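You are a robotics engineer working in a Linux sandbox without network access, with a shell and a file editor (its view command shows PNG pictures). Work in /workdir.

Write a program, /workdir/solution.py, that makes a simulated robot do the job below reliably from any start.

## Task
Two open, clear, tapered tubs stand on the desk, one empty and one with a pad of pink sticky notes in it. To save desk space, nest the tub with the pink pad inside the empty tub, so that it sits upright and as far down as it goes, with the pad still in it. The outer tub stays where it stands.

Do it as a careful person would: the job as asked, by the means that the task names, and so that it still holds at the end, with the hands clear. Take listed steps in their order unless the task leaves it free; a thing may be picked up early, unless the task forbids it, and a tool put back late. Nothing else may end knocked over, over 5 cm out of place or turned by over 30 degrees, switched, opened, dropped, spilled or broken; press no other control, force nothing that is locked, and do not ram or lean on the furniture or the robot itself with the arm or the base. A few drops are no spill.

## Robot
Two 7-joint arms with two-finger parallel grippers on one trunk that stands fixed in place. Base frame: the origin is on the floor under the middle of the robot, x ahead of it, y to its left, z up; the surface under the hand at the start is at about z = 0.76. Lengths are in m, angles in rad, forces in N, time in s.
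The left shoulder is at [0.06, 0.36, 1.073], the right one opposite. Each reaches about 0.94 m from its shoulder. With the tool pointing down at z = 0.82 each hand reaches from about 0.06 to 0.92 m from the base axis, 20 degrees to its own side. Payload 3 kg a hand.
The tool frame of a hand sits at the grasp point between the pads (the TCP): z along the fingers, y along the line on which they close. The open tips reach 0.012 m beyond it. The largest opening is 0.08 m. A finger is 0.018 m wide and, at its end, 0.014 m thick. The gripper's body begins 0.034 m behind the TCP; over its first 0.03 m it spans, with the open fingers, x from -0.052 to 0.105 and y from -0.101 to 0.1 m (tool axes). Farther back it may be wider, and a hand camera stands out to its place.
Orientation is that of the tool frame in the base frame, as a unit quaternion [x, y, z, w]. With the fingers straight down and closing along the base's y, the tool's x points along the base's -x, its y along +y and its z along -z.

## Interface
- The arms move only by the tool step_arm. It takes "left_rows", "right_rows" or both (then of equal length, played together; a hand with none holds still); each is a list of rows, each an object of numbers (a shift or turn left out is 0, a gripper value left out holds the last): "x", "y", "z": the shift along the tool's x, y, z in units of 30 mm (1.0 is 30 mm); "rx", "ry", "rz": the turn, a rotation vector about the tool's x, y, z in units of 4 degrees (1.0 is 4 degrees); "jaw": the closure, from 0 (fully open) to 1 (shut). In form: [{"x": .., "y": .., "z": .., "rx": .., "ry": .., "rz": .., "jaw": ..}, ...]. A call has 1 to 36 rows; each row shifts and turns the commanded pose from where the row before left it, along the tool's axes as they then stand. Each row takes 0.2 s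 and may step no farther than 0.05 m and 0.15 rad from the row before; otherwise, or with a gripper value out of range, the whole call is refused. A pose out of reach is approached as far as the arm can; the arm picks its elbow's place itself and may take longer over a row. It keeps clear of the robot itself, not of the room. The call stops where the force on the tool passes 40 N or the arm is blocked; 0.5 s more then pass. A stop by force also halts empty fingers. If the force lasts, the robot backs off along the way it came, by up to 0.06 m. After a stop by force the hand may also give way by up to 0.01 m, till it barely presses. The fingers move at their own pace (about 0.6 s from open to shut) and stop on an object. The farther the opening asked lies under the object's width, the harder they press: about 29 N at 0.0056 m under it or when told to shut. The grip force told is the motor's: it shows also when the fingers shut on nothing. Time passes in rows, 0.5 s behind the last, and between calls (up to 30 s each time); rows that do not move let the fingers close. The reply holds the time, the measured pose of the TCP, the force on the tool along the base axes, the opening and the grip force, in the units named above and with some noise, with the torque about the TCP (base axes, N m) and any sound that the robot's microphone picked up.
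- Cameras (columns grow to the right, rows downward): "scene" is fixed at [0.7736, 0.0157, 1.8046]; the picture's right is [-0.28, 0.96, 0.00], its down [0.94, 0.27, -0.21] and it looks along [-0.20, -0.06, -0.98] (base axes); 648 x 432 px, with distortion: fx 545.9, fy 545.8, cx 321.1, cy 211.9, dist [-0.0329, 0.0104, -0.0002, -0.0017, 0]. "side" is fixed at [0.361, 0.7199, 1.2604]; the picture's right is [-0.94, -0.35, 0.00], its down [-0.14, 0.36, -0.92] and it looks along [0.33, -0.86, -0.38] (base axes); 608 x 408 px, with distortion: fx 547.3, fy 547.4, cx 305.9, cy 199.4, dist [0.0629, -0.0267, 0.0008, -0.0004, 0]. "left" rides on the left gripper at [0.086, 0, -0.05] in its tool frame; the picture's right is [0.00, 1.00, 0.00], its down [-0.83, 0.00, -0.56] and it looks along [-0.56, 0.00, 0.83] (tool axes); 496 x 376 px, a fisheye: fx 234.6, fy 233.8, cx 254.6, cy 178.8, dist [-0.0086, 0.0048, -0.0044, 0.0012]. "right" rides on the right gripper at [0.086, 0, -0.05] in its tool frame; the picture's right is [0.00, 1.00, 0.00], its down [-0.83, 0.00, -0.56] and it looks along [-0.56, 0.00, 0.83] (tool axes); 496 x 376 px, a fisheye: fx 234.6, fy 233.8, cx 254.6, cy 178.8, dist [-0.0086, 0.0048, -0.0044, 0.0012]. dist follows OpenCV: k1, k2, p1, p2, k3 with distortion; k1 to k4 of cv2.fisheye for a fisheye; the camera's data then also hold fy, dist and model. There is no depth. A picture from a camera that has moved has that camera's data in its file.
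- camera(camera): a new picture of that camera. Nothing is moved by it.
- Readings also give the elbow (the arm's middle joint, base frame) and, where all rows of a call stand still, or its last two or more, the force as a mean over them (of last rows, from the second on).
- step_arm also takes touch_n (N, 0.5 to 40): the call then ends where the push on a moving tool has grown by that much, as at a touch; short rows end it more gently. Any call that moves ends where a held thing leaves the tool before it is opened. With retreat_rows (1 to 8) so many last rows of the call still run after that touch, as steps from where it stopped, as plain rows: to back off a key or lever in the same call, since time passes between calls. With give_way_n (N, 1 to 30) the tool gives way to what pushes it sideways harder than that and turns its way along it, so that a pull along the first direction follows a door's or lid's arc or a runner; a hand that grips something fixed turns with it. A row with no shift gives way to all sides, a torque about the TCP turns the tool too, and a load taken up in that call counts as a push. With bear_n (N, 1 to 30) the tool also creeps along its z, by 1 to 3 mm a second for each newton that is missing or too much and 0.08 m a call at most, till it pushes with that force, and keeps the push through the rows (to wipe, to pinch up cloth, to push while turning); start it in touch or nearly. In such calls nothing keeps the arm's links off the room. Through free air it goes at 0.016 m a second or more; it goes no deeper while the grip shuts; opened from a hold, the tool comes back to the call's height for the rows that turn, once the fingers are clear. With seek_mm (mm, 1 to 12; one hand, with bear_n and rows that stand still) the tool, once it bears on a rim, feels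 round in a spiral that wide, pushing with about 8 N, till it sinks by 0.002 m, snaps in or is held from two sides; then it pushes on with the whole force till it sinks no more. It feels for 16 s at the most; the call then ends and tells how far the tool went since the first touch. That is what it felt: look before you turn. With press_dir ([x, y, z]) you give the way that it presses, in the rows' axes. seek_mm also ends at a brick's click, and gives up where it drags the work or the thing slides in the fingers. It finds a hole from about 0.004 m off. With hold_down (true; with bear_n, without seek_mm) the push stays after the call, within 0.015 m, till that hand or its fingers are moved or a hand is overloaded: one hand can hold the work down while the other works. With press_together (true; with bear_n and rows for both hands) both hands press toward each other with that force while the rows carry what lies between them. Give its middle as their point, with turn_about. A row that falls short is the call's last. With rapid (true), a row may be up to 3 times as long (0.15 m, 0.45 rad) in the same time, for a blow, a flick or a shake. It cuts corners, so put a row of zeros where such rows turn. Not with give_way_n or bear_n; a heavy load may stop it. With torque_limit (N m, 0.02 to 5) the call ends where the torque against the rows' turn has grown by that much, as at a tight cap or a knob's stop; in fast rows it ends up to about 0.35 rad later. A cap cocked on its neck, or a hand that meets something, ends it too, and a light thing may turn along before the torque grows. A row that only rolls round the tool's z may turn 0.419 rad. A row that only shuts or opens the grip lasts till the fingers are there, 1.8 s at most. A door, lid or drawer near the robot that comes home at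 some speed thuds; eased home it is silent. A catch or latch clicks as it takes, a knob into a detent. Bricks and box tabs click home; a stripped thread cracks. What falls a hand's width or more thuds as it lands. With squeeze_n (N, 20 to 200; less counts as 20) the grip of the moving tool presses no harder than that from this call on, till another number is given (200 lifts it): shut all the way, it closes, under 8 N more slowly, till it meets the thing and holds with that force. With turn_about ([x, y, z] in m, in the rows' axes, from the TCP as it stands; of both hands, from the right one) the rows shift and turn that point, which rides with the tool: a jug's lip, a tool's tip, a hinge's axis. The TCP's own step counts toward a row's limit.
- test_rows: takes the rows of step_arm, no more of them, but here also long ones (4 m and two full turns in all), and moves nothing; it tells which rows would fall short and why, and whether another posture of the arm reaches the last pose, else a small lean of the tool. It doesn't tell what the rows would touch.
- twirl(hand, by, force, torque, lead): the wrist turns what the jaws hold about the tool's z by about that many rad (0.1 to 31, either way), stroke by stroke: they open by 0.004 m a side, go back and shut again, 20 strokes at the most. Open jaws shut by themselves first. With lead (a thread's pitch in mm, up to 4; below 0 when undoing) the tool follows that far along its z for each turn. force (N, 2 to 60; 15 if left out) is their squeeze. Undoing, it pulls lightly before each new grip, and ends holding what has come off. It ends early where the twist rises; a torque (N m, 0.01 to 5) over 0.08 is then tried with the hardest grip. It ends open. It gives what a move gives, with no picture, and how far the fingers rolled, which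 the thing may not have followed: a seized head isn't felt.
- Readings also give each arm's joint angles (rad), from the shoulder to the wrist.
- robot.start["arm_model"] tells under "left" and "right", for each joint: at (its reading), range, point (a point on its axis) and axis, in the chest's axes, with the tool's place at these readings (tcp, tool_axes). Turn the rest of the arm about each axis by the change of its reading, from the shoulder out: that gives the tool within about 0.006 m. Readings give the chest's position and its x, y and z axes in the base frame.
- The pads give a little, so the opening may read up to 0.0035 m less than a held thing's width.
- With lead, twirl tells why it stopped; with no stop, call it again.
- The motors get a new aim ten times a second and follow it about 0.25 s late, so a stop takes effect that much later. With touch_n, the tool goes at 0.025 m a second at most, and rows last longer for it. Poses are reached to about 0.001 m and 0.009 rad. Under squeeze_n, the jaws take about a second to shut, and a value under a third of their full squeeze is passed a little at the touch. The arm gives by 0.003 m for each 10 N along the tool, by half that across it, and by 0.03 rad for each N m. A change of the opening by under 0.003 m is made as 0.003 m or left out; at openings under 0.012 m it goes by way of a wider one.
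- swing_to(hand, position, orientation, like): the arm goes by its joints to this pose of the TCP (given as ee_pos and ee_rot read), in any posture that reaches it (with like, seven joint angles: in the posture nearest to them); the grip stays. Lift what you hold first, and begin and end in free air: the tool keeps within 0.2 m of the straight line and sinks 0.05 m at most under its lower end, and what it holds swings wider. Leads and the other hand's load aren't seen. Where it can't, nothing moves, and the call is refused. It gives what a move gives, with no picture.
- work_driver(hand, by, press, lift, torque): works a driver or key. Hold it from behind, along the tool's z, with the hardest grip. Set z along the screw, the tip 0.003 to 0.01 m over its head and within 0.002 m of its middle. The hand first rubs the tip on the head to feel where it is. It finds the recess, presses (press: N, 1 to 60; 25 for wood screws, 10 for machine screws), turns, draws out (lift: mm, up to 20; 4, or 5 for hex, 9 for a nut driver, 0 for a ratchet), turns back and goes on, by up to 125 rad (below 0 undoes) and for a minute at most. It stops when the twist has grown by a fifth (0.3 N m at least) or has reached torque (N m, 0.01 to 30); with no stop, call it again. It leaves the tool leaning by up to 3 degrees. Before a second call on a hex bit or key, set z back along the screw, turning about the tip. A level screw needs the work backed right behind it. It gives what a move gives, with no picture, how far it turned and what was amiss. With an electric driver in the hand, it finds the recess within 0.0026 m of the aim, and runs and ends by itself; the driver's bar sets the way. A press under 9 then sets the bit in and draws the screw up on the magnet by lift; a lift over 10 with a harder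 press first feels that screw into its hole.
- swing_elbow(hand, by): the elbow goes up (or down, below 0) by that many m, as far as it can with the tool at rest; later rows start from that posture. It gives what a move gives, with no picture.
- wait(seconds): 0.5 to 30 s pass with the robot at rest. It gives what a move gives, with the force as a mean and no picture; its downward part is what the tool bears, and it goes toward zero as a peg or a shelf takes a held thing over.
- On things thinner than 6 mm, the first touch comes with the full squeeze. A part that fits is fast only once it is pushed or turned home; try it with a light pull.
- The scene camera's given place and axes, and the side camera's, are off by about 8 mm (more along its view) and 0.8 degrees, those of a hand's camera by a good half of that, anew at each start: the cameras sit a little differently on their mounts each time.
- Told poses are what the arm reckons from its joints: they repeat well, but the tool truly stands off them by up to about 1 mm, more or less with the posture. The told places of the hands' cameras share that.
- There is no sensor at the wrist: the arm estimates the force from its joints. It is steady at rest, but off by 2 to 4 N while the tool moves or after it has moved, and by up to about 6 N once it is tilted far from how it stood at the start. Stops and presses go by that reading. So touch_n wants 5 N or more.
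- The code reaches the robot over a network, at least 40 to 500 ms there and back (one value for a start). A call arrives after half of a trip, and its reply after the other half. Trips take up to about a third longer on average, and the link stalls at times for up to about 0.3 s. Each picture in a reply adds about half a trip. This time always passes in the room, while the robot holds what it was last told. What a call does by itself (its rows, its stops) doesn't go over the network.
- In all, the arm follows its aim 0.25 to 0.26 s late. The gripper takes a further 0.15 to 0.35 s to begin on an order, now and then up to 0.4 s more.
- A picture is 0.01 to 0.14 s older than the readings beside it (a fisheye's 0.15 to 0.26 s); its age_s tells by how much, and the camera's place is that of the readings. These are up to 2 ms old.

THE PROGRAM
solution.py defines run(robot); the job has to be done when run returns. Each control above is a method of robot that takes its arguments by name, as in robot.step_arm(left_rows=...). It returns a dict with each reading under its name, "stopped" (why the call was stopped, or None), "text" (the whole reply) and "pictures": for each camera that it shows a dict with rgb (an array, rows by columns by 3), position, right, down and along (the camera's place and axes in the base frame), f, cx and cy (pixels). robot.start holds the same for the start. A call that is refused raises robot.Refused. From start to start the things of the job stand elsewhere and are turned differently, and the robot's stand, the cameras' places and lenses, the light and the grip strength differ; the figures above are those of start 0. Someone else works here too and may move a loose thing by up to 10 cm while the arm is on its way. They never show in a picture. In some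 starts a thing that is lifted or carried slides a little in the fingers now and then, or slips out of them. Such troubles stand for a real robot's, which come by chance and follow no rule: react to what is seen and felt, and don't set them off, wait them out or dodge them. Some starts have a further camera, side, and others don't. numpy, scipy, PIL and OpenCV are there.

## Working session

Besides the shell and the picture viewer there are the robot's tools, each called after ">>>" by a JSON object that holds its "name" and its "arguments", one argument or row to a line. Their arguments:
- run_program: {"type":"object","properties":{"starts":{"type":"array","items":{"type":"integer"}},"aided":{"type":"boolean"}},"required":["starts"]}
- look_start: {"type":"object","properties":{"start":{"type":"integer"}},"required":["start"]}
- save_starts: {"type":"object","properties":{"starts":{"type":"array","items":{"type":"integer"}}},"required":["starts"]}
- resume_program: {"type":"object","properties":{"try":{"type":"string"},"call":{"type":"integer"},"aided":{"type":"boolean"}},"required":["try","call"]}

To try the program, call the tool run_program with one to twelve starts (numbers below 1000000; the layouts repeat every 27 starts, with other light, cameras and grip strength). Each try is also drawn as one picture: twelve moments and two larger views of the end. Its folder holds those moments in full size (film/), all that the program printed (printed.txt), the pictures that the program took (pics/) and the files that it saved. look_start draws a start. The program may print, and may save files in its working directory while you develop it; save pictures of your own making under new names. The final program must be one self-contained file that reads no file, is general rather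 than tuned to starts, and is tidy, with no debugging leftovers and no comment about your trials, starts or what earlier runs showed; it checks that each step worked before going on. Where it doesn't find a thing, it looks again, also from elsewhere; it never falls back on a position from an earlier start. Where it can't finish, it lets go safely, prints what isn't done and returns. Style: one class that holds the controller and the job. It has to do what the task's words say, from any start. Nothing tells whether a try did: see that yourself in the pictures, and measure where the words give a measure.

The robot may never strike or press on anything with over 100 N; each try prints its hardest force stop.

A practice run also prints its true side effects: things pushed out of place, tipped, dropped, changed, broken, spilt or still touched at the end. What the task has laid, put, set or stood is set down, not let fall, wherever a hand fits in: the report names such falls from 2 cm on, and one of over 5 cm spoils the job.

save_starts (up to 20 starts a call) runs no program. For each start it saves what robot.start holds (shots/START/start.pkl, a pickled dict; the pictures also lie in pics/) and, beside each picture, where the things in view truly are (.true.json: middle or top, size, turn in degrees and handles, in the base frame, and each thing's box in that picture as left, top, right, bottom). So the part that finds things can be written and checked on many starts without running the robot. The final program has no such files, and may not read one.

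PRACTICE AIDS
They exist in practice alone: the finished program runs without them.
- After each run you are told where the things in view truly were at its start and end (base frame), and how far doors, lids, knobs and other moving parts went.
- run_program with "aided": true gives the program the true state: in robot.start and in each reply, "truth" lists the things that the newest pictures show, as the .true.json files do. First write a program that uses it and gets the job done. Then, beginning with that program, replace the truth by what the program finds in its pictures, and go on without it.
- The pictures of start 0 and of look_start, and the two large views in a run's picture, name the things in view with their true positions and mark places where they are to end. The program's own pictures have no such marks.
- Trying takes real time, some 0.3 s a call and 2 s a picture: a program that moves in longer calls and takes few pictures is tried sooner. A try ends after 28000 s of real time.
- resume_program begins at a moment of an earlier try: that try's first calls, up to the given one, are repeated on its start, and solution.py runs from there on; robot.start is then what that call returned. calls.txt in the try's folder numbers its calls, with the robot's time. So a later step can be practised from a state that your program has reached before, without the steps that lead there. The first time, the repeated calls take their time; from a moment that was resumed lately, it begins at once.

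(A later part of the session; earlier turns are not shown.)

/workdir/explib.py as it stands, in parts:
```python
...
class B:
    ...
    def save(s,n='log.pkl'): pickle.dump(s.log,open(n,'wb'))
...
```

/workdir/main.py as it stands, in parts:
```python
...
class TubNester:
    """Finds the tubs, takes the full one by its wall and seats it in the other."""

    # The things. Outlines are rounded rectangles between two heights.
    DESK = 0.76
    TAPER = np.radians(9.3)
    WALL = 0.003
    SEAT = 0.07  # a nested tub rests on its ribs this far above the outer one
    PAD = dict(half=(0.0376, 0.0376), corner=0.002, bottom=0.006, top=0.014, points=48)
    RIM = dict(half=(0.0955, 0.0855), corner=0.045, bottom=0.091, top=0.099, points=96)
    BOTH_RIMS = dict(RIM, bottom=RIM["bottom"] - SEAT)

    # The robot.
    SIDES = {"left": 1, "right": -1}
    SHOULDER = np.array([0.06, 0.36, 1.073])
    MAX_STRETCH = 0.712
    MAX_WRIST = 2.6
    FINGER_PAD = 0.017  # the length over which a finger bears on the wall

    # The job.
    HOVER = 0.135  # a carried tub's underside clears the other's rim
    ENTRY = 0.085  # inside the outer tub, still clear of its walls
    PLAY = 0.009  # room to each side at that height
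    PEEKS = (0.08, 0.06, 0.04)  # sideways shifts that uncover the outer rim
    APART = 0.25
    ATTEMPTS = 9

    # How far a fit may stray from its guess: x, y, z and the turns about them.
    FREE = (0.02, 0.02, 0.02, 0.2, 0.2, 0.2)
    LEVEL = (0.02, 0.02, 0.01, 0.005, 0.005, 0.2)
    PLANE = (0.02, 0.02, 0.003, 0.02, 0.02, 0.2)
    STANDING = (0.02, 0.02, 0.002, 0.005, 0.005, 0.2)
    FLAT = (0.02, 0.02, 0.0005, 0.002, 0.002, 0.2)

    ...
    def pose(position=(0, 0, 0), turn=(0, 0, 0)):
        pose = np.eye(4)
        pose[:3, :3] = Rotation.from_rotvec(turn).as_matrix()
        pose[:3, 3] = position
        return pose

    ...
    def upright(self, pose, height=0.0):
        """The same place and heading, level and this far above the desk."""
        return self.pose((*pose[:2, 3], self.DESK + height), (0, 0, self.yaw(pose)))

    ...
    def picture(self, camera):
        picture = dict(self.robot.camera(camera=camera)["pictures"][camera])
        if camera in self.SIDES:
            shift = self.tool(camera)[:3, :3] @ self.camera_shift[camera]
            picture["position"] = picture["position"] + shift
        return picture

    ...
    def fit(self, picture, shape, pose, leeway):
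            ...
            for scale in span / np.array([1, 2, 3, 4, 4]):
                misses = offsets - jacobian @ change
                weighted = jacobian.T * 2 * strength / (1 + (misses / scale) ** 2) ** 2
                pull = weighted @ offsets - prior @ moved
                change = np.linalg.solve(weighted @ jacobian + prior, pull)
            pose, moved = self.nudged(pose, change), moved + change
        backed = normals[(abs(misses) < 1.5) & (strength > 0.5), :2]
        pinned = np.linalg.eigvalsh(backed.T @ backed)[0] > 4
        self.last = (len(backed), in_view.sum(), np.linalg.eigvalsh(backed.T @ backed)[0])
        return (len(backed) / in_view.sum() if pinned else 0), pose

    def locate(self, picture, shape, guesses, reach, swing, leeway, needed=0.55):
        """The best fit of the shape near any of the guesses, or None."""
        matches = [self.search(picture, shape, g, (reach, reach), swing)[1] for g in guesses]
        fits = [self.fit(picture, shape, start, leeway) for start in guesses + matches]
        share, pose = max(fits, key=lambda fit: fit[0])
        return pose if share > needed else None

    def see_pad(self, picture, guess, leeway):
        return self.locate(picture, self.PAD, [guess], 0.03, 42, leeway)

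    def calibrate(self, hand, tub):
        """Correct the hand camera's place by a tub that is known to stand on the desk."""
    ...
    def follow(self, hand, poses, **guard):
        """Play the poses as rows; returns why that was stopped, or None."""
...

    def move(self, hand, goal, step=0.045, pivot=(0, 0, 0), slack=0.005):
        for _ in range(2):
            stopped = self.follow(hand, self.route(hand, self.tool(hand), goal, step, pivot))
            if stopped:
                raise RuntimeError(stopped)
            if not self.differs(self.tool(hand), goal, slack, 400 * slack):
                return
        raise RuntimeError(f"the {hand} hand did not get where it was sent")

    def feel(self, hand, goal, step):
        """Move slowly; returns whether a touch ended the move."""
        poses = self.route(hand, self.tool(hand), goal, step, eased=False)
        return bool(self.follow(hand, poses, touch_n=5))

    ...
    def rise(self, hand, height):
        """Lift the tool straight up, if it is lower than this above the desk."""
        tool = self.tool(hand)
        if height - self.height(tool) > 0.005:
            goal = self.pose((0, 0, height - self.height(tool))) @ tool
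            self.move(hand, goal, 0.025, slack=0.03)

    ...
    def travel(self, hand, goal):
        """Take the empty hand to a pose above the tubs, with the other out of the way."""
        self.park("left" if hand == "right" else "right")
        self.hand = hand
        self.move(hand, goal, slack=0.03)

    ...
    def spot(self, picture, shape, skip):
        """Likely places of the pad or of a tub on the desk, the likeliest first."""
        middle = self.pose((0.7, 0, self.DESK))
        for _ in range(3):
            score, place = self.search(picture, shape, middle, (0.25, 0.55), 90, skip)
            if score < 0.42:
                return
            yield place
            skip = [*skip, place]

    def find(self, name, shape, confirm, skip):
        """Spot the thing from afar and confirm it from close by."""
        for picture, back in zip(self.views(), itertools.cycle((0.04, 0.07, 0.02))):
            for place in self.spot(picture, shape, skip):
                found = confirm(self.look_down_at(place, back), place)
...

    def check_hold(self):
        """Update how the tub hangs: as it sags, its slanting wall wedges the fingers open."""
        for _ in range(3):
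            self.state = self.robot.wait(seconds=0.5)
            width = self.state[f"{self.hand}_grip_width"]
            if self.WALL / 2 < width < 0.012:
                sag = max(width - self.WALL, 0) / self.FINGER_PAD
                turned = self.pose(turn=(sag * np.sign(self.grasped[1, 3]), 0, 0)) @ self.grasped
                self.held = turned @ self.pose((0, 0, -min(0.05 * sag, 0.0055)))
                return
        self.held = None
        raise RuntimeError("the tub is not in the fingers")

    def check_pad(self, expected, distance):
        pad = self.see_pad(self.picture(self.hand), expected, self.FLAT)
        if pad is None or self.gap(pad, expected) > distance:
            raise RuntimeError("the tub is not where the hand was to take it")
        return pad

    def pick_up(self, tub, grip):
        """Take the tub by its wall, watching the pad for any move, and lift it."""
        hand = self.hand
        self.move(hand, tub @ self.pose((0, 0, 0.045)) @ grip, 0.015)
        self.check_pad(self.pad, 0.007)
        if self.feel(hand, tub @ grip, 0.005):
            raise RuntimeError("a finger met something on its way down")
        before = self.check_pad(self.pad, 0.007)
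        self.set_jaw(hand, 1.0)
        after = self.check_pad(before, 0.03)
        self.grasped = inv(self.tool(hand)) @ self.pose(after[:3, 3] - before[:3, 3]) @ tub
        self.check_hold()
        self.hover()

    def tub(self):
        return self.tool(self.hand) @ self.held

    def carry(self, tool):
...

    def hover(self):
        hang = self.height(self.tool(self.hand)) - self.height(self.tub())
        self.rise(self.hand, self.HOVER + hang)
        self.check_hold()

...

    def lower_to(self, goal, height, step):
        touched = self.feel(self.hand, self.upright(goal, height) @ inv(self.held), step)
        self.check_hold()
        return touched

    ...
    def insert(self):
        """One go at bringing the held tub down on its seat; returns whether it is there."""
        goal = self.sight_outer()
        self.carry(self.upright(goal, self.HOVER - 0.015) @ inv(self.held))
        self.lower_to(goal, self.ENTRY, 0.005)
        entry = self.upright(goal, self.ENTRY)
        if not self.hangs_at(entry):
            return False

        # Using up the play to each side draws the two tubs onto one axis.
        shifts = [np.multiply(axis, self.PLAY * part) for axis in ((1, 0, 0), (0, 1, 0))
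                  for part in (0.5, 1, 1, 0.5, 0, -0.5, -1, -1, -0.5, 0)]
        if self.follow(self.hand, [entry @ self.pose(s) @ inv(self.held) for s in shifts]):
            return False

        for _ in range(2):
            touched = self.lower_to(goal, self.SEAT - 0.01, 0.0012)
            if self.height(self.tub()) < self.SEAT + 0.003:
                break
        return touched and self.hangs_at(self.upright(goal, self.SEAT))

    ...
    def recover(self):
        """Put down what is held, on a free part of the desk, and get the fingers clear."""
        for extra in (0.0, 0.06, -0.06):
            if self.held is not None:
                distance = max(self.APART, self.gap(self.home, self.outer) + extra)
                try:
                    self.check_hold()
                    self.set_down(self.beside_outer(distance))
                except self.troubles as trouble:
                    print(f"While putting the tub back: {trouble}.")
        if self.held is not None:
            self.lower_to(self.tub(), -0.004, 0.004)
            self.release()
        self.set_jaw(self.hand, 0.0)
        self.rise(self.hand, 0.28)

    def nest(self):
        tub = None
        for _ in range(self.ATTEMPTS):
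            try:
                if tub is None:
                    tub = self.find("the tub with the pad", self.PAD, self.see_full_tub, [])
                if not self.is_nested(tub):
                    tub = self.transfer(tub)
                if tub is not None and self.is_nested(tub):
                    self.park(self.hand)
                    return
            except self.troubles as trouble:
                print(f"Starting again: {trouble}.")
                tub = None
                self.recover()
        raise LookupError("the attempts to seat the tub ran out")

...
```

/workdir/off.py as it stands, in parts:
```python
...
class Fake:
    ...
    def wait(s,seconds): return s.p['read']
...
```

```bash
cd /workdir; python3 - <<'E'
s=open('main.py').read()
def rep(a,b):
    global s
    assert s.count(a)==1,(a,s.count(a))
    s=s.replace(a,b)
rep('''        self.last = (len(backed), in_view.sum(), np.linalg.eigvalsh(backed.T @ backed)[0])
''','')
rep('''    def see_pad(self, picture, guess, leeway):
        return self.locate(picture, self.PAD, [guess], 0.03, 42, leeway)

''','')
rep('''        pad = self.see_pad(self.picture(self.hand), expected, self.FLAT)
''','''        """The pad as the hand now sees it; it has to lie within distance of the expected."""
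        pad = self.locate(self.picture(self.hand), self.PAD, [expected], 0.03, 42, self.FLAT)
''')
rep('''    # The things. Outlines are rounded rectangles between two heights.
    DESK = 0.76
    TAPER = np.radians(9.3)
    WALL = 0.003
    SEAT = 0.07  # a nested tub rests on its ribs this far above the outer one
''','''    # The things.
    DESK = 0.76
    TAPER = np.radians(9.3)
    WALL = 0.003
    SEAT = 0.07  # a nested tub rests on its ribs this far above the outer one

    # Their outlines: rounded rectangles between two heights.
''')
rep('''    APART = 0.25
''','''    APART = 0.25  # between the middles of tubs that stand free of each other
''')
rep('''pivot=(0, 0, 0), slack=0.005):
''','''pivot=(0, 0, 0), slack=(0.005, 2)):
        """Move through free air, and arrive within the slack (metres, degrees)."""
''')
rep('goal, slack, 400 * slack)','goal, *slack)')
rep('goal, 0.025, slack=0.03)','goal, 0.025, slack=(0.03, 12))')
rep('self.move(hand, goal, slack=0.03)','self.move(hand, goal, slack=(0.03, 12))')
rep('''        for _ in range(3):
            self.state = self.robot.wait(seconds=0.5)
            width = self.state[f"{self.hand}_grip_width"]
            if self.WALL / 2 < width < 0.012:
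                sag = max(width - self.WALL, 0) / self.FINGER_PAD
                turned = self.pose(turn=(sag * np.sign(self.grasped[1, 3]), 0, 0)) @ self.grasped
                self.held = turned @ self.pose((0, 0, -min(0.05 * sag, 0.0055)))
                return
        self.held = None
        raise RuntimeError("the tub is not in the fingers")
''','''        width = self.opening()
        if width < self.WALL / 2:
            self.held = None
            raise RuntimeError("the tub is not in the fingers")
        sag = np.clip((width - self.WALL) / self.FINGER_PAD, 0, 0.5)
        turned = self.pose(turn=(sag * np.sign(self.grasped[1, 3]), 0, 0)) @ self.grasped
        self.held = turned @ self.pose((0, 0, -min(0.05 * sag, 0.0055)))
''')
rep('''    def check_hold(self):
''','''    def opening(self):
        self.state = self.robot.wait(seconds=0.5)
        return self.state[f"{self.hand}_grip_width"]

    def check_hold(self):
''')
rep('''        after = self.check_pad(before, 0.03)
''','''        after = self.check_pad(before, 0.03)
        if self.opening() > 4 * self.WALL:
            raise RuntimeError("the fingers did not shut on the wall")
''')
rep('''            self.lower_to(self.tub(), -0.004, 0.004)
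''','''            self.feel(self.hand, self.upright(self.tub(), -0.004) @ inv(self.held), 0.004)
''')
rep('''        shifts = [np.multiply(axis, self.PLAY * part) for axis in ((1, 0, 0), (0, 1, 0))
                  for part in (0.5, 1, 1, 0.5, 0, -0.5, -1, -1, -0.5, 0)]
        if self.follow(self.hand, [entry @ self.pose(s) @ inv(self.held) for s in shifts]):
''','''        sway = self.PLAY * np.array([0.5, 1, 1, 0.5, 0, -0.5, -1, -1, -0.5, 0])
        shifts = [self.pose(axis * amount) for axis in np.eye(3)[:2] for amount in sway]
        if self.follow(self.hand, [entry @ shift @ inv(self.held) for shift in shifts]):
''')
rep('''    def tub(self):
        return''','''    def tub(self):
        """Where the held tub is."""
        return''')
rep('''    def hover(self):
''','''    def hover(self):
        """Lift the held tub until it would clear the other."""
''')
rep('''    def lower_to(self, goal, height, step):
''','''    def lower_to(self, goal, height, step):
        """Let the held tub down toward this height; returns whether it touched."""
''')
rep('''    def nest(self):
''','''    def nest(self):
        """Work until a hand camera shows the full tub upright on its seat."""
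''')
open('main.py','w').write(s)
E
cp main.py main_v6.py; awk 'length>100' main.py; python3 -m pyflakes main.py 2>&1 | head; python3 -c "import ast;ast.parse(open('main.py').read())"; cp main.py solution.py
```

```text
python3.13: No module named pyflakes
```

>>> {"name": "run_program", "arguments": {
  "starts": [100,101,102,103,104,105,106,107,108,109,110,111],
  "aided": false
}}

```text
start 100: the program ran to its end; ended at 70 s after 35 calls; force stops 0; side effects: none; picture: runs/024_start100/film.png
truly, at the start (base frame, m): storage box middle [0.65, 0.2, 0.811], turned -90.0 degrees; storage box middle [0.615, -0.269, 0.811], turned -49.0 degrees; sticky notes middle [0.65, 0.2, 0.769], turned -90.0 degrees; brush pen cap middle [0.804, 0.276, 0.766], turned 93.0 degrees; felt label key middle [0.846, -0.213, 0.813], slid to -0.0 (shut 0.0, open 0.003); brush label key middle [0.846, -0.18, 0.813], slid to -0.0 (shut 0.0, open 0.003)
truly, at the end (base frame, m): storage box middle [0.615, -0.269, 0.881], turned -48.0 degrees; storage box middle [0.615, -0.269, 0.811], turned -48.0 degrees; sticky notes middle [0.615, -0.269, 0.839], turned -49.0 degrees
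truly, parts that move: felt label key slides from 0 (shut) to 3 (open) mm: -0 at the start, -0 to -0 on the way, -0 at the end; brush label key slides from 0 (shut) to 3 (open) mm: -0 at the start, -0 to -0 on the way, -0 at the end; journal cover turns from 0 (shut) to 184 (open) degrees: -0 at the start, -0 to -0 on the way, -0 at the end; black label key slides from 0 (shut) to 3 (open) mm: -0 at the start, -0 to -0 on the way, -0 at the end; label printer power switch slides from 0 (shut) to 14 (open) mm: 0 at the start, 0 to 0 on the way, 0 at the end; label printer lid turns from 0 (shut) to 105 (open) degrees: -0 at the start, -0 to -0 on the way, -0 at the end
Done: the tub with the pad sits upright and fully down in the other.

start 101: the program ran to its end; ended at 68 s after 35 calls; force stops 0; side effects: none; picture: runs/024_start101/film.png
truly, at the start (base frame, m): storage box middle [0.7, 0.15, 0.811], turned -90.0 degrees; storage box middle [0.669, -0.26, 0.811], turned 142.0 degrees; sticky notes middle [0.7, 0.15, 0.769], turned -90.0 degrees; fineliner cap middle [0.896, 0.476, 0.898], turned 96.0 degrees; fineliner cap middle [0.894, 0.488, 0.898], turned 93.0 degrees; fineliner cap middle [0.894, 0.5, 0.898], turned 88.0 degrees; brush pen cap middle [0.854, 0.226, 0.766], turned 93.0 degrees; felt label key middle [0.896, -0.263, 0.813], slid to -0.0 (shut 0.0, open 0.003); brush pen cap middle [0.859, 0.283, 0.766], turned 87.0 degrees; fineliner cap middle [0.892, 0.512, 0.898], turned 92.0 degrees; fineliner cap middle [0.853, 0.321, 0.766], turned 92.0 degrees; brush label key middle [0.896, -0.23, 0.813], slid to -0.0 (shut 0.0, open 0.003); drawing pen cap middle [0.844, 0.375, 0.766], turned 85.0 degrees; lettering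 pen cap middle [0.891, 0.477, 0.854], turned 95.0 degrees; fineliner cap middle [0.893, 0.524, 0.898], turned 92.0 degrees; black label key middle [0.896, -0.197, 0.813], slid to -0.0 (shut 0.0, open 0.003)
truly, at the end (base frame, m): storage box middle [0.668, -0.261, 0.881], turned -38.0 degrees; storage box middle [0.668, -0.261, 0.811], turned 142.0 degrees; sticky notes middle [0.669, -0.262, 0.839], turned -38.0 degrees
truly, parts that move: felt label key slides from 0 (shut) to 3 (open) mm: -0 at the start, -0 to -0 on the way, -0 at the end; brush label key slides from 0 (shut) to 3 (open) mm: -0 at the start, -0 to -0 on the way, -0 at the end; black label key slides from 0 (shut) to 3 (open) mm: -0 at the start, -0 to -0 on the way, -0 at the end; journal cover turns from 0 (shut) to 184 (open) degrees: -0 at the start, -0 to -0 on the way, -0 at the end; label printer power switch slides from 0 (shut) to 14 (open) mm: 0 at the start, 0 to 0 on the way, 0 at the end; label printer lid turns from 0 (shut) to 105 (open) degrees: -0 at the start, -0 to -0 on the way, -0 at the end
Done: the tub with the pad sits upright and fully down in the other.

start 102: the program ran to its end; ended at 79 s after 37 calls; force stops 0; side effects: none; picture: runs/024_start102/film.png
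truly, at the start (base frame, m): storage box middle [0.75, 0.2, 0.811], turned -90.0 degrees; storage box middle [0.689, -0.097, 0.811], turned 4.0 degrees
truly, at the end (base frame, m): storage box middle [0.689, -0.096, 0.881], turned -176.0 degrees; storage box middle [0.689, -0.096, 0.811], turned 4.0 degrees
truly, parts that move: journal cover turns from 0 (shut) to 184 (open) degrees: -0 at the start, -0 to -0 on the way, -0 at the end; black label key slides from 0 (shut) to 3 (open) mm: -0 at the start, -0 to -0 on the way, -0 at the end; brush label key slides from 0 (shut) to 3 (open) mm: -0 at the start, -0 to -0 on the way, -0 at the end; felt label key slides from 0 (shut) to 3 (open) mm: -0 at the start, -0 to -0 on the way, -0 at the end; label printer power switch slides from 0 (shut) to 14 (open) mm: 0 at the start, 0 to 0 on the way, 0 at the end; label printer lid turns from 0 (shut) to 105 (open) degrees: -0 at the start, -0 to -0 on the way, -0 at the end
Done: the tub with the pad sits upright and fully down in the other.

start 103: the program ran to its end; ended at 72 s after 35 calls; force stops 0; side effects: none; picture: runs/024_start103/film.png
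truly, at the start (base frame, m): storage box middle [0.75, 0.15, 0.811], turned -90.0 degrees; storage box middle [0.699, -0.364, 0.811], turned -103.0 degrees; sticky notes middle [0.75, 0.15, 0.769], turned -90.0 degrees; brush pen cap middle [0.904, 0.227, 0.766], turned 93.0 degrees
truly, at the end (base frame, m): storage box middle [0.699, -0.364, 0.881], turned -102.0 degrees; storage box middle [0.699, -0.364, 0.811], turned -102.0 degrees; sticky notes middle [0.699, -0.365, 0.839], turned -102.0 degrees
truly, parts that move: journal cover turns from 0 (shut) to 184 (open) degrees: -0 at the start, -0 to -0 on the way, -0 at the end; felt label key slides from 0 (shut) to 3 (open) mm: -0 at the start, -0 to -0 on the way, -0 at the end; brush label key slides from 0 (shut) to 3 (open) mm: -0 at the start, -0 to -0 on the way, -0 at the end; label printer power switch slides from 0 (shut) to 14 (open) mm: 0 at the start, 0 to 0 on the way, 0 at the end; black label key slides from 0 (shut) to 3 (open) mm: -0 at the start, -0 to -0 on the way, -0 at the end; label printer lid turns from 0 (shut) to 105 (open) degrees: -0 at the start, -0 to -0 on the way, -0 at the end
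Done: the tub with the pad sits upright and fully down in the other.

start 104: the program ran to its end; ended at 67 s after 35 calls; force stops 0; side effects: none; picture: runs/024_start104/film.png
truly, at the start (base frame, m): storage box middle [0.65, 0.15, 0.811], turned -90.0 degrees; storage box middle [0.637, -0.312, 0.811], turned 104.0 degrees; sticky notes middle [0.65, 0.15, 0.769], turned -90.0 degrees
truly, at the end (base frame, m): storage box middle [0.635, -0.313, 0.881], turned -77.0 degrees; storage box middle [0.635, -0.313, 0.811], turned 103.0 degrees; sticky notes middle [0.635, -0.313, 0.839], turned -77.0 degrees
truly, parts that move: journal cover turns from 0 (shut) to 184 (open) degrees: -0 at the start, -0 to -0 on the way, -0 at the end; felt label key slides from 0 (shut) to 3 (open) mm: -0 at the start, -0 to -0 on the way, -0 at the end; brush label key slides from 0 (shut) to 3 (open) mm: -0 at the start, -0 to -0 on the way, -0 at the end; label printer power switch slides from 0 (shut) to 14 (open) mm: 0 at the start, 0 to 0 on the way, 0 at the end; black label key slides from 0 (shut) to 3 (open) mm: -0 at the start, -0 to -0 on the way, -0 at the end; label printer lid turns from 0 (shut) to 105 (open) degrees: -0 at the start, -0 to -0 on the way, -0 at the end
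Done: the tub with the pad sits upright and fully down in the other.

start 105: the program ran to its end; ended at 94 s after 46 calls; force stops 0; side effects: none; picture: runs/024_start105/film.png
truly, at the start (base frame, m): storage box middle [0.75, 0.2, 0.811], turned -90.0 degrees; storage box middle [0.706, -0.092, 0.811], turned -165.0 degrees; sticky notes middle [0.75, 0.2, 0.769], turned -90.0 degrees; brush label key middle [0.946, -0.18, 0.813], slid to -0.0 (shut 0.0, open 0.003); black label key middle [0.946, -0.147, 0.813], slid to -0.0 (shut 0.0, open 0.003); felt label key middle [0.946, -0.213, 0.813], slid to -0.0 (shut 0.0, open 0.003); label printer power switch middle [0.964, -0.206, 0.815], slid to 0.0 (shut 0.0, open 0.014)
truly, at the end (base frame, m): storage box middle [0.707, -0.094, 0.881], turned -165.0 degrees; storage box middle [0.707, -0.094, 0.811], turned -165.0 degrees
truly, parts that move: brush label key slides from 0 (shut) to 3 (open) mm: -0 at the start, -0 to -0 on the way, -0 at the end; black label key slides from 0 (shut) to 3 (open) mm: -0 at the start, -0 to -0 on the way, -0 at the end; felt label key slides from 0 (shut) to 3 (open) mm: -0 at the start, -0 to -0 on the way, -0 at the end; label printer power switch slides from 0 (shut) to 14 (open) mm: 0 at the start, 0 to 0 on the way, 0 at the end; journal cover turns from 0 (shut) to 184 (open) degrees: -0 at the start, -0 to -0 on the way, -0 at the end; label printer lid turns from 0 (shut) to 105 (open) degrees: -0 at the start, -0 to -0 on the way, -0 at the end
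Done: the tub with the pad sits upright and fully down in the other.

start 106: the program ran to its end; ended at 71 s after 36 calls; force stops 0; side effects: none; picture: runs/024_start106/film.png
truly, at the start (base frame, m): storage box middle [0.65, 0.1, 0.811], turned -90.0 degrees; storage box middle [0.6, -0.311, 0.811], turned 161.0 degrees; sticky notes middle [0.65, 0.1, 0.769], turned -90.0 degrees; fineliner cap middle [0.846, 0.426, 0.898], turned 96.0 degrees; brush pen cap middle [0.804, 0.177, 0.766], turned 93.0 degrees; fineliner cap middle [0.844, 0.438, 0.898], turned 93.0 degrees; brush pen cap middle [0.809, 0.233, 0.766], turned 87.0 degrees; fineliner cap middle [0.803, 0.271, 0.766], turned 92.0 degrees; fineliner cap middle [0.844, 0.45, 0.898], turned 88.0 degrees; drawing pen cap middle [0.794, 0.325, 0.766], turned 85.0 degrees; fineliner cap middle [0.842, 0.462, 0.898], turned 92.0 degrees; lettering pen cap middle [0.841, 0.428, 0.854], turned 95.0 degrees; drawing pen cap middle [0.802, 0.347, 0.766], turned 94.0 degrees; fineliner cap middle [0.843, 0.474, 0.898], turned 92.0 degrees; lettering pen cap middle [0.841, 0.442, 0.853], turned 98.0 degrees; fineliner cap middle [0.843, 0.487, 0.898], turned 98.0 degrees
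truly, at the end (base frame, m): storage box middle [0.601, -0.307, 0.881], turned -19.0 degrees; storage box middle [0.601, -0.307, 0.811], turned 161.0 degrees; sticky notes middle [0.608, -0.288, 0.84], turned -19.0 degrees
truly, parts that move: journal cover turns from 0 (shut) to 184 (open) degrees: -0 at the start, -0 to -0 on the way, -0 at the end; felt label key slides from 0 (shut) to 3 (open) mm: -0 at the start, -0 to -0 on the way, -0 at the end; brush label key slides from 0 (shut) to 3 (open) mm: -0 at the start, -0 to -0 on the way, -0 at the end; black label key slides from 0 (shut) to 3 (open) mm: -0 at the start, -0 to -0 on the way, -0 at the end; label printer power switch slides from 0 (shut) to 14 (open) mm: 0 at the start, 0 to 0 on the way, 0 at the end; label printer lid turns from 0 (shut) to 105 (open) degrees: -0 at the start, -0 to -0 on the way, -0 at the end
Done: the tub with the pad sits upright and fully down in the other.

start 107: the program ran to its end; ended at 72 s after 35 calls; force stops 0; side effects: none; picture: runs/024_start107/film.png
truly, at the start (base frame, m): storage box middle [0.7, 0.1, 0.811], turned -90.0 degrees; storage box middle [0.647, -0.339, 0.811], turned -105.0 degrees; sticky notes middle [0.7, 0.1, 0.769], turned -90.0 degrees
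truly, at the end (base frame, m): storage box middle [0.645, -0.339, 0.881], turned -105.0 degrees; storage box middle [0.645, -0.339, 0.811], turned -105.0 degrees; sticky notes middle [0.646, -0.339, 0.839], turned -105.0 degrees
truly, parts that move: journal cover turns from 0 (shut) to 184 (open) degrees: -0 at the start, -0 to -0 on the way, -0 at the end; felt label key slides from 0 (shut) to 3 (open) mm: -0 at the start, -0 to -0 on the way, -0 at the end; brush label key slides from 0 (shut) to 3 (open) mm: -0 at the start, -0 to -0 on the way, -0 at the end; black label key slides from 0 (shut) to 3 (open) mm: -0 at the start, -0 to -0 on the way, -0 at the end; label printer power switch slides from 0 (shut) to 14 (open) mm: 0 at the start, 0 to 0 on the way, 0 at the end; label printer lid turns from 0 (shut) to 105 (open) degrees: -0 at the start, -0 to -0 on the way, -0 at the end
Done: the tub with the pad sits upright and fully down in the other.

start 108: the program ran to its end; ended at 70 s after 36 calls; force stops 0; side effects: none; picture: runs/024_start108/film.png
truly, at the start (base frame, m): storage box middle [0.75, 0.2, 0.811], turned -90.0 degrees; storage box middle [0.697, -0.165, 0.811], turned 45.0 degrees
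truly, at the end (base frame, m): storage box middle [0.695, -0.166, 0.881], turned -136.0 degrees; storage box middle [0.695, -0.166, 0.811], turned 44.0 degrees
truly, parts that move: journal cover turns from 0 (shut) to 184 (open) degrees: -0 at the start, -0 to -0 on the way, -0 at the end; brush label key slides from 0 (shut) to 3 (open) mm: -0 at the start, -0 to -0 on the way, -0 at the end; black label key slides from 0 (shut) to 3 (open) mm: -0 at the start, -0 to -0 on the way, -0 at the end; felt label key slides from 0 (shut) to 3 (open) mm: -0 at the start, -0 to -0 on the way, -0 at the end; label printer power switch slides from 0 (shut) to 14 (open) mm: 0 at the start, 0 to 0 on the way, 0 at the end; label printer lid turns from 0 (shut) to 105 (open) degrees: -0 at the start, -0 to -0 on the way, -0 at the end
Done: the tub with the pad sits upright and fully down in the other.

start 109: the program ran to its end; ended at 74 s after 35 calls; force stops 0; side effects: none; picture: runs/024_start109/film.png
truly, at the start (base frame, m): storage box middle [0.75, 0.15, 0.811], turned -90.0 degrees; storage box middle [0.694, -0.167, 0.811], turned 17.0 degrees; sticky notes middle [0.75, 0.15, 0.769], turned -90.0 degrees; fineliner cap middle [0.946, 0.476, 0.898], turned 96.0 degrees; fineliner cap middle [0.944, 0.488, 0.898], turned 93.0 degrees
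truly, at the end (base frame, m): storage box middle [0.694, -0.168, 0.881], turned -162.0 degrees; storage box middle [0.694, -0.168, 0.811], turned 18.0 degrees
truly, parts that move: journal cover turns from 0 (shut) to 184 (open) degrees: -0 at the start, -0 to -0 on the way, -0 at the end; black label key slides from 0 (shut) to 3 (open) mm: -0 at the start, -0 to -0 on the way, -0 at the end; brush label key slides from 0 (shut) to 3 (open) mm: -0 at the start, -0 to -0 on the way, -0 at the end; felt label key slides from 0 (shut) to 3 (open) mm: -0 at the start, -0 to -0 on the way, -0 at the end; label printer power switch slides from 0 (shut) to 14 (open) mm: 0 at the start, 0 to 0 on the way, 0 at the end; label printer lid turns from 0 (shut) to 105 (open) degrees: -0 at the start, -0 to -0 on the way, -0 at the end
Done: the tub with the pad sits upright and fully down in the other.

start 110: the program ran to its end; ended at 68 s after 35 calls; force stops 0; side effects: none; picture: runs/024_start110/film.png
truly, at the start (base frame, m): storage box middle [0.75, 0.15, 0.811], turned -90.0 degrees; storage box middle [0.711, -0.156, 0.811], turned 94.0 degrees; felt label key middle [0.946, -0.263, 0.813], slid to -0.0 (shut 0.0, open 0.003); brush label key middle [0.946, -0.23, 0.813], slid to -0.0 (shut 0.0, open 0.003)
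truly, at the end (base frame, m): storage box middle [0.71, -0.156, 0.881], turned -86.0 degrees; storage box middle [0.71, -0.156, 0.811], turned 94.0 degrees
truly, parts that move: felt label key slides from 0 (shut) to 3 (open) mm: -0 at the start, -0 to -0 on the way, -0 at the end; brush label key slides from 0 (shut) to 3 (open) mm: -0 at the start, -0 to -0 on the way, -0 at the end; journal cover turns from 0 (shut) to 184 (open) degrees: -0 at the start, -0 to -0 on the way, -0 at the end; black label key slides from 0 (shut) to 3 (open) mm: -0 at the start, -0 to -0 on the way, -0 at the end; label printer power switch slides from 0 (shut) to 14 (open) mm: 0 at the start, 0 to 0 on the way, 0 at the end; label printer lid turns from 0 (shut) to 105 (open) degrees: -0 at the start, -0 to -0 on the way, -0 at the end
Done: the tub with the pad sits upright and fully down in the other.

start 111: the program ran to its end; ended at 64 s after 35 calls; force stops 0; side effects: none; picture: runs/024_start111/film.png
truly, at the start (base frame, m): storage box middle [0.75, 0.1, 0.811], turned -90.0 degrees; storage box middle [0.74, -0.338, 0.811], turned -80.0 degrees
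truly, at the end (base frame, m): storage box middle [0.74, -0.342, 0.881], turned -79.0 degrees; storage box middle [0.74, -0.342, 0.811], turned -79.0 degrees
truly, parts that move: journal cover turns from 0 (shut) to 184 (open) degrees: -0 at the start, -0 to -0 on the way, -0 at the end; felt label key slides from 0 (shut) to 3 (open) mm: -0 at the start, -0 to -0 on the way, -0 at the end; brush label key slides from 0 (shut) to 3 (open) mm: -0 at the start, -0 to -0 on the way, -0 at the end; label printer power switch slides from 0 (shut) to 14 (open) mm: 0 at the start, 0 to 0 on the way, 0 at the end; black label key slides from 0 (shut) to 3 (open) mm: -0 at the start, -0 to -0 on the way, -0 at the end; label printer lid turns from 0 (shut) to 105 (open) degrees: -0 at the start, -0 to -0 on the way, -0 at the end
Done: the tub with the pad sits upright and fully down in the other.
```

```bash
cd /workdir; ls runs/024_start105/pics runs/024_start105/film; cat runs/024_start105/calls.txt | tr '\n' ';'
cat > lastpics.py <<'E'
import sys,glob,re
from PIL import Image, ImageDraw
ds=sorted(glob.glob(f'runs/{sys.argv[1]}_start*'),key=lambda d:int(d.split('start')[1]))
W,H=372,282
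im=Image.new('RGB',(W*4,H*((len(ds)+3)//4)))
for i,d in enumerate(ds):
    p=sorted(glob.glob(d+'/pics/*.png'))[-1]
    t=Image.open(p).convert('RGB').resize((W,H)); ImageDraw.Draw(t).text((4,4),d.split('_')[1]+' '+p.split('/')[-1],fill=(255,0,0))
    im.paste(t,(i%4*W,i//4*H))
im.save('last.png')
E
python3 lastpics.py 024
```

```text
runs/024_start105/film:
00_0s.png
01_0s.png
02_8s.png
03_16s.png
04_26s.png
05_38s.png
06_48s.png
07_61s.png
08_68s.png
09_74s.png
10_93s.png
11_94s.png

runs/024_start105/pics:
000_left.json
000_left.png
000_right.json
000_right.png
000_scene.json
000_scene.png
000_side.json
000_side.png
001_scene.json
001_scene.png
005_left.json
005_left.png
006_scene.json
006_scene.png
010_right.json
010_right.png
014_left.json
014_left.png
016_left.json
016_left.png
019_left.json
019_left.png
021_left.json
021_left.png
030_left.json
030_left.png
041_left.json
041_left.png
055_left.json
055_left.png
1 0.2 s camera;2 4.1 s step_arm;3 6.3 s step_arm;4 6.5 s camera;5 7.5 s camera;6 12.0 s step_arm;7 16.0 s step_arm;8 16.2 s camera;9 20.7 s step_arm;10 25.9 s step_arm;11 26.1 s camera;12 29.6 s step_arm;13 29.8 s camera;14 32.8 s step_arm;15 33.0 s camera;16 35.1 s step_arm;17 35.4 s camera;18 36.8 s wait;19 38.0 s wait;20 40.8 s step_arm;21 42.0 s wait;22 48.2 s step_arm;23 49.4 s wait;24 49.6 s camera;25 51.7 s step_arm;26 53.0 s wait;27 55.1 s step_arm;28 56.3 s wait;29 57.6 s step_arm;30 58.9 s wait;31 60.6 s step_arm;32 61.9 s wait;33 62.1 s camera;34 64.1 s step_arm;35 65.3 s wait;36 67.7 s step_arm;37 68.9 s wait;38 73.7 s step_arm;39 77.1 s step_arm;40 78.3 s wait;41 80.4 s step_arm;42 82.8 s step_arm;43 83.9 s step_arm;44 84.1 s camera;45 92.6 s step_arm;46 94.0 s step_arm;
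```

View /workdir/last.png

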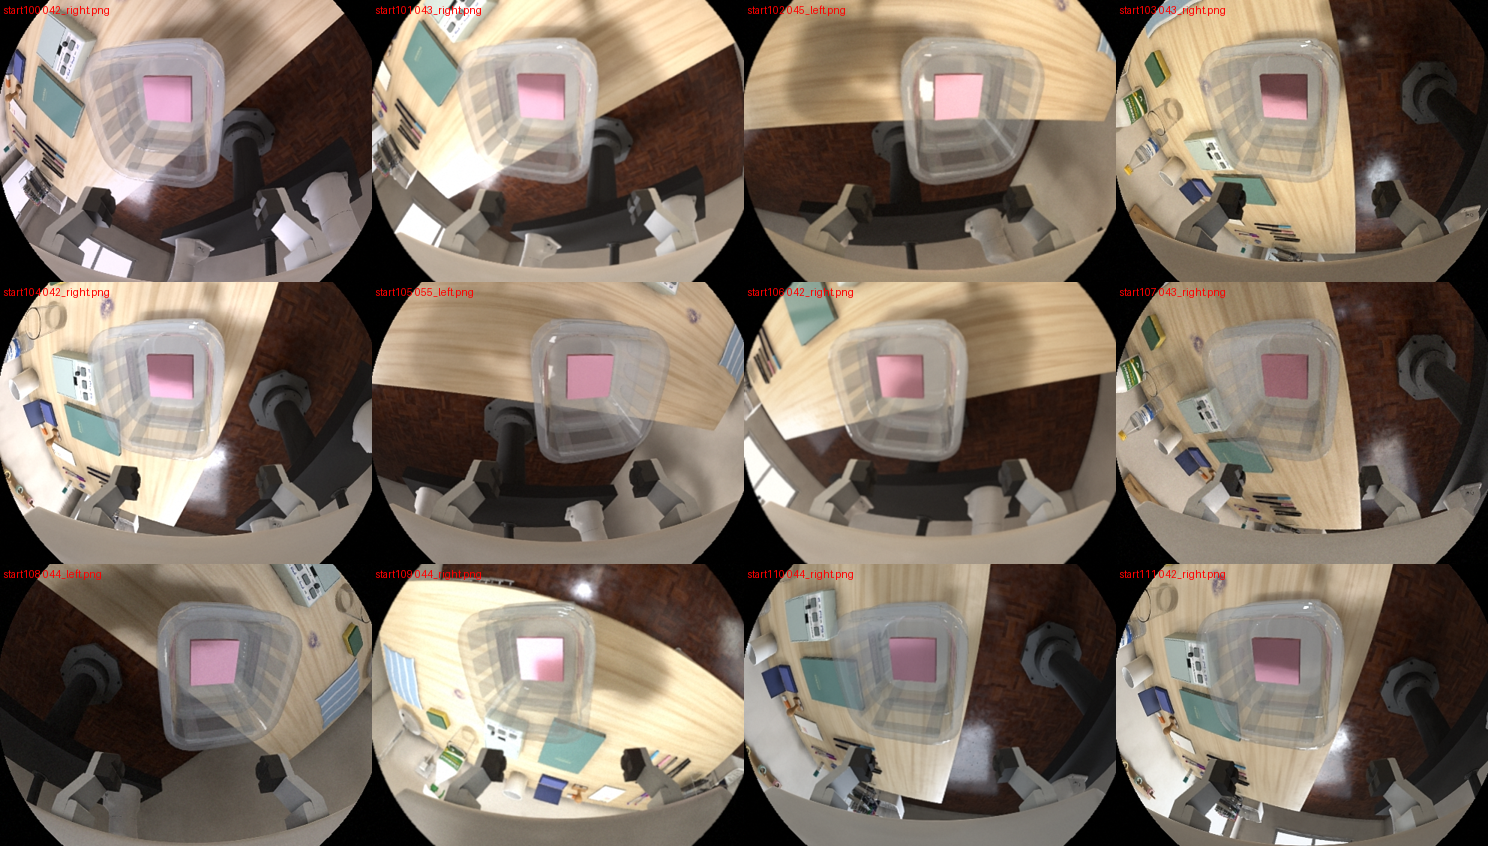

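View /workdir/runs/024_start105/film.png

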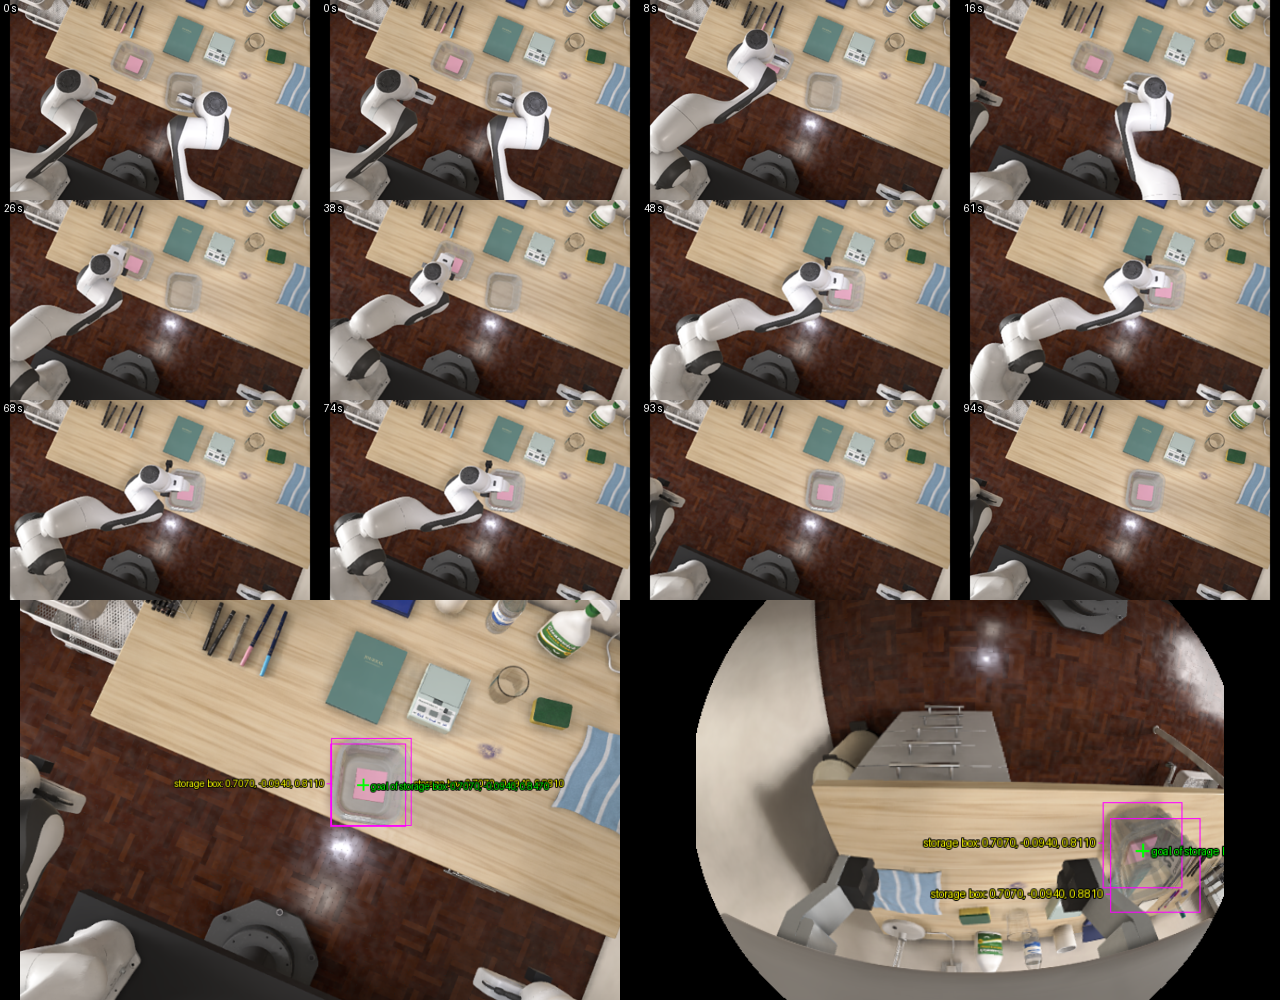

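```bash
cd /workdir; python3 - <<'E'
from PIL import Image
ims=[]
for s in (105,100,111):
    im=Image.open(f'runs/024_start{s}/film.png').convert('RGB')
    ims.append(im.crop((0,600,1280,1000)))
o=Image.new('RGB',(1280,1200))
for i,m in enumerate(ims): o.paste(m,(0,400*i))
o.save('ends.png')
im=Image.open('runs/024_start105/film.png').convert('RGB').crop((330,760,600,810)).resize((1350,250),Image.LANCZOS); im.save('z.png')
E
grep -il goal -r start0 shots/0 2>/dev/null | head
```

```text
(no output)
```

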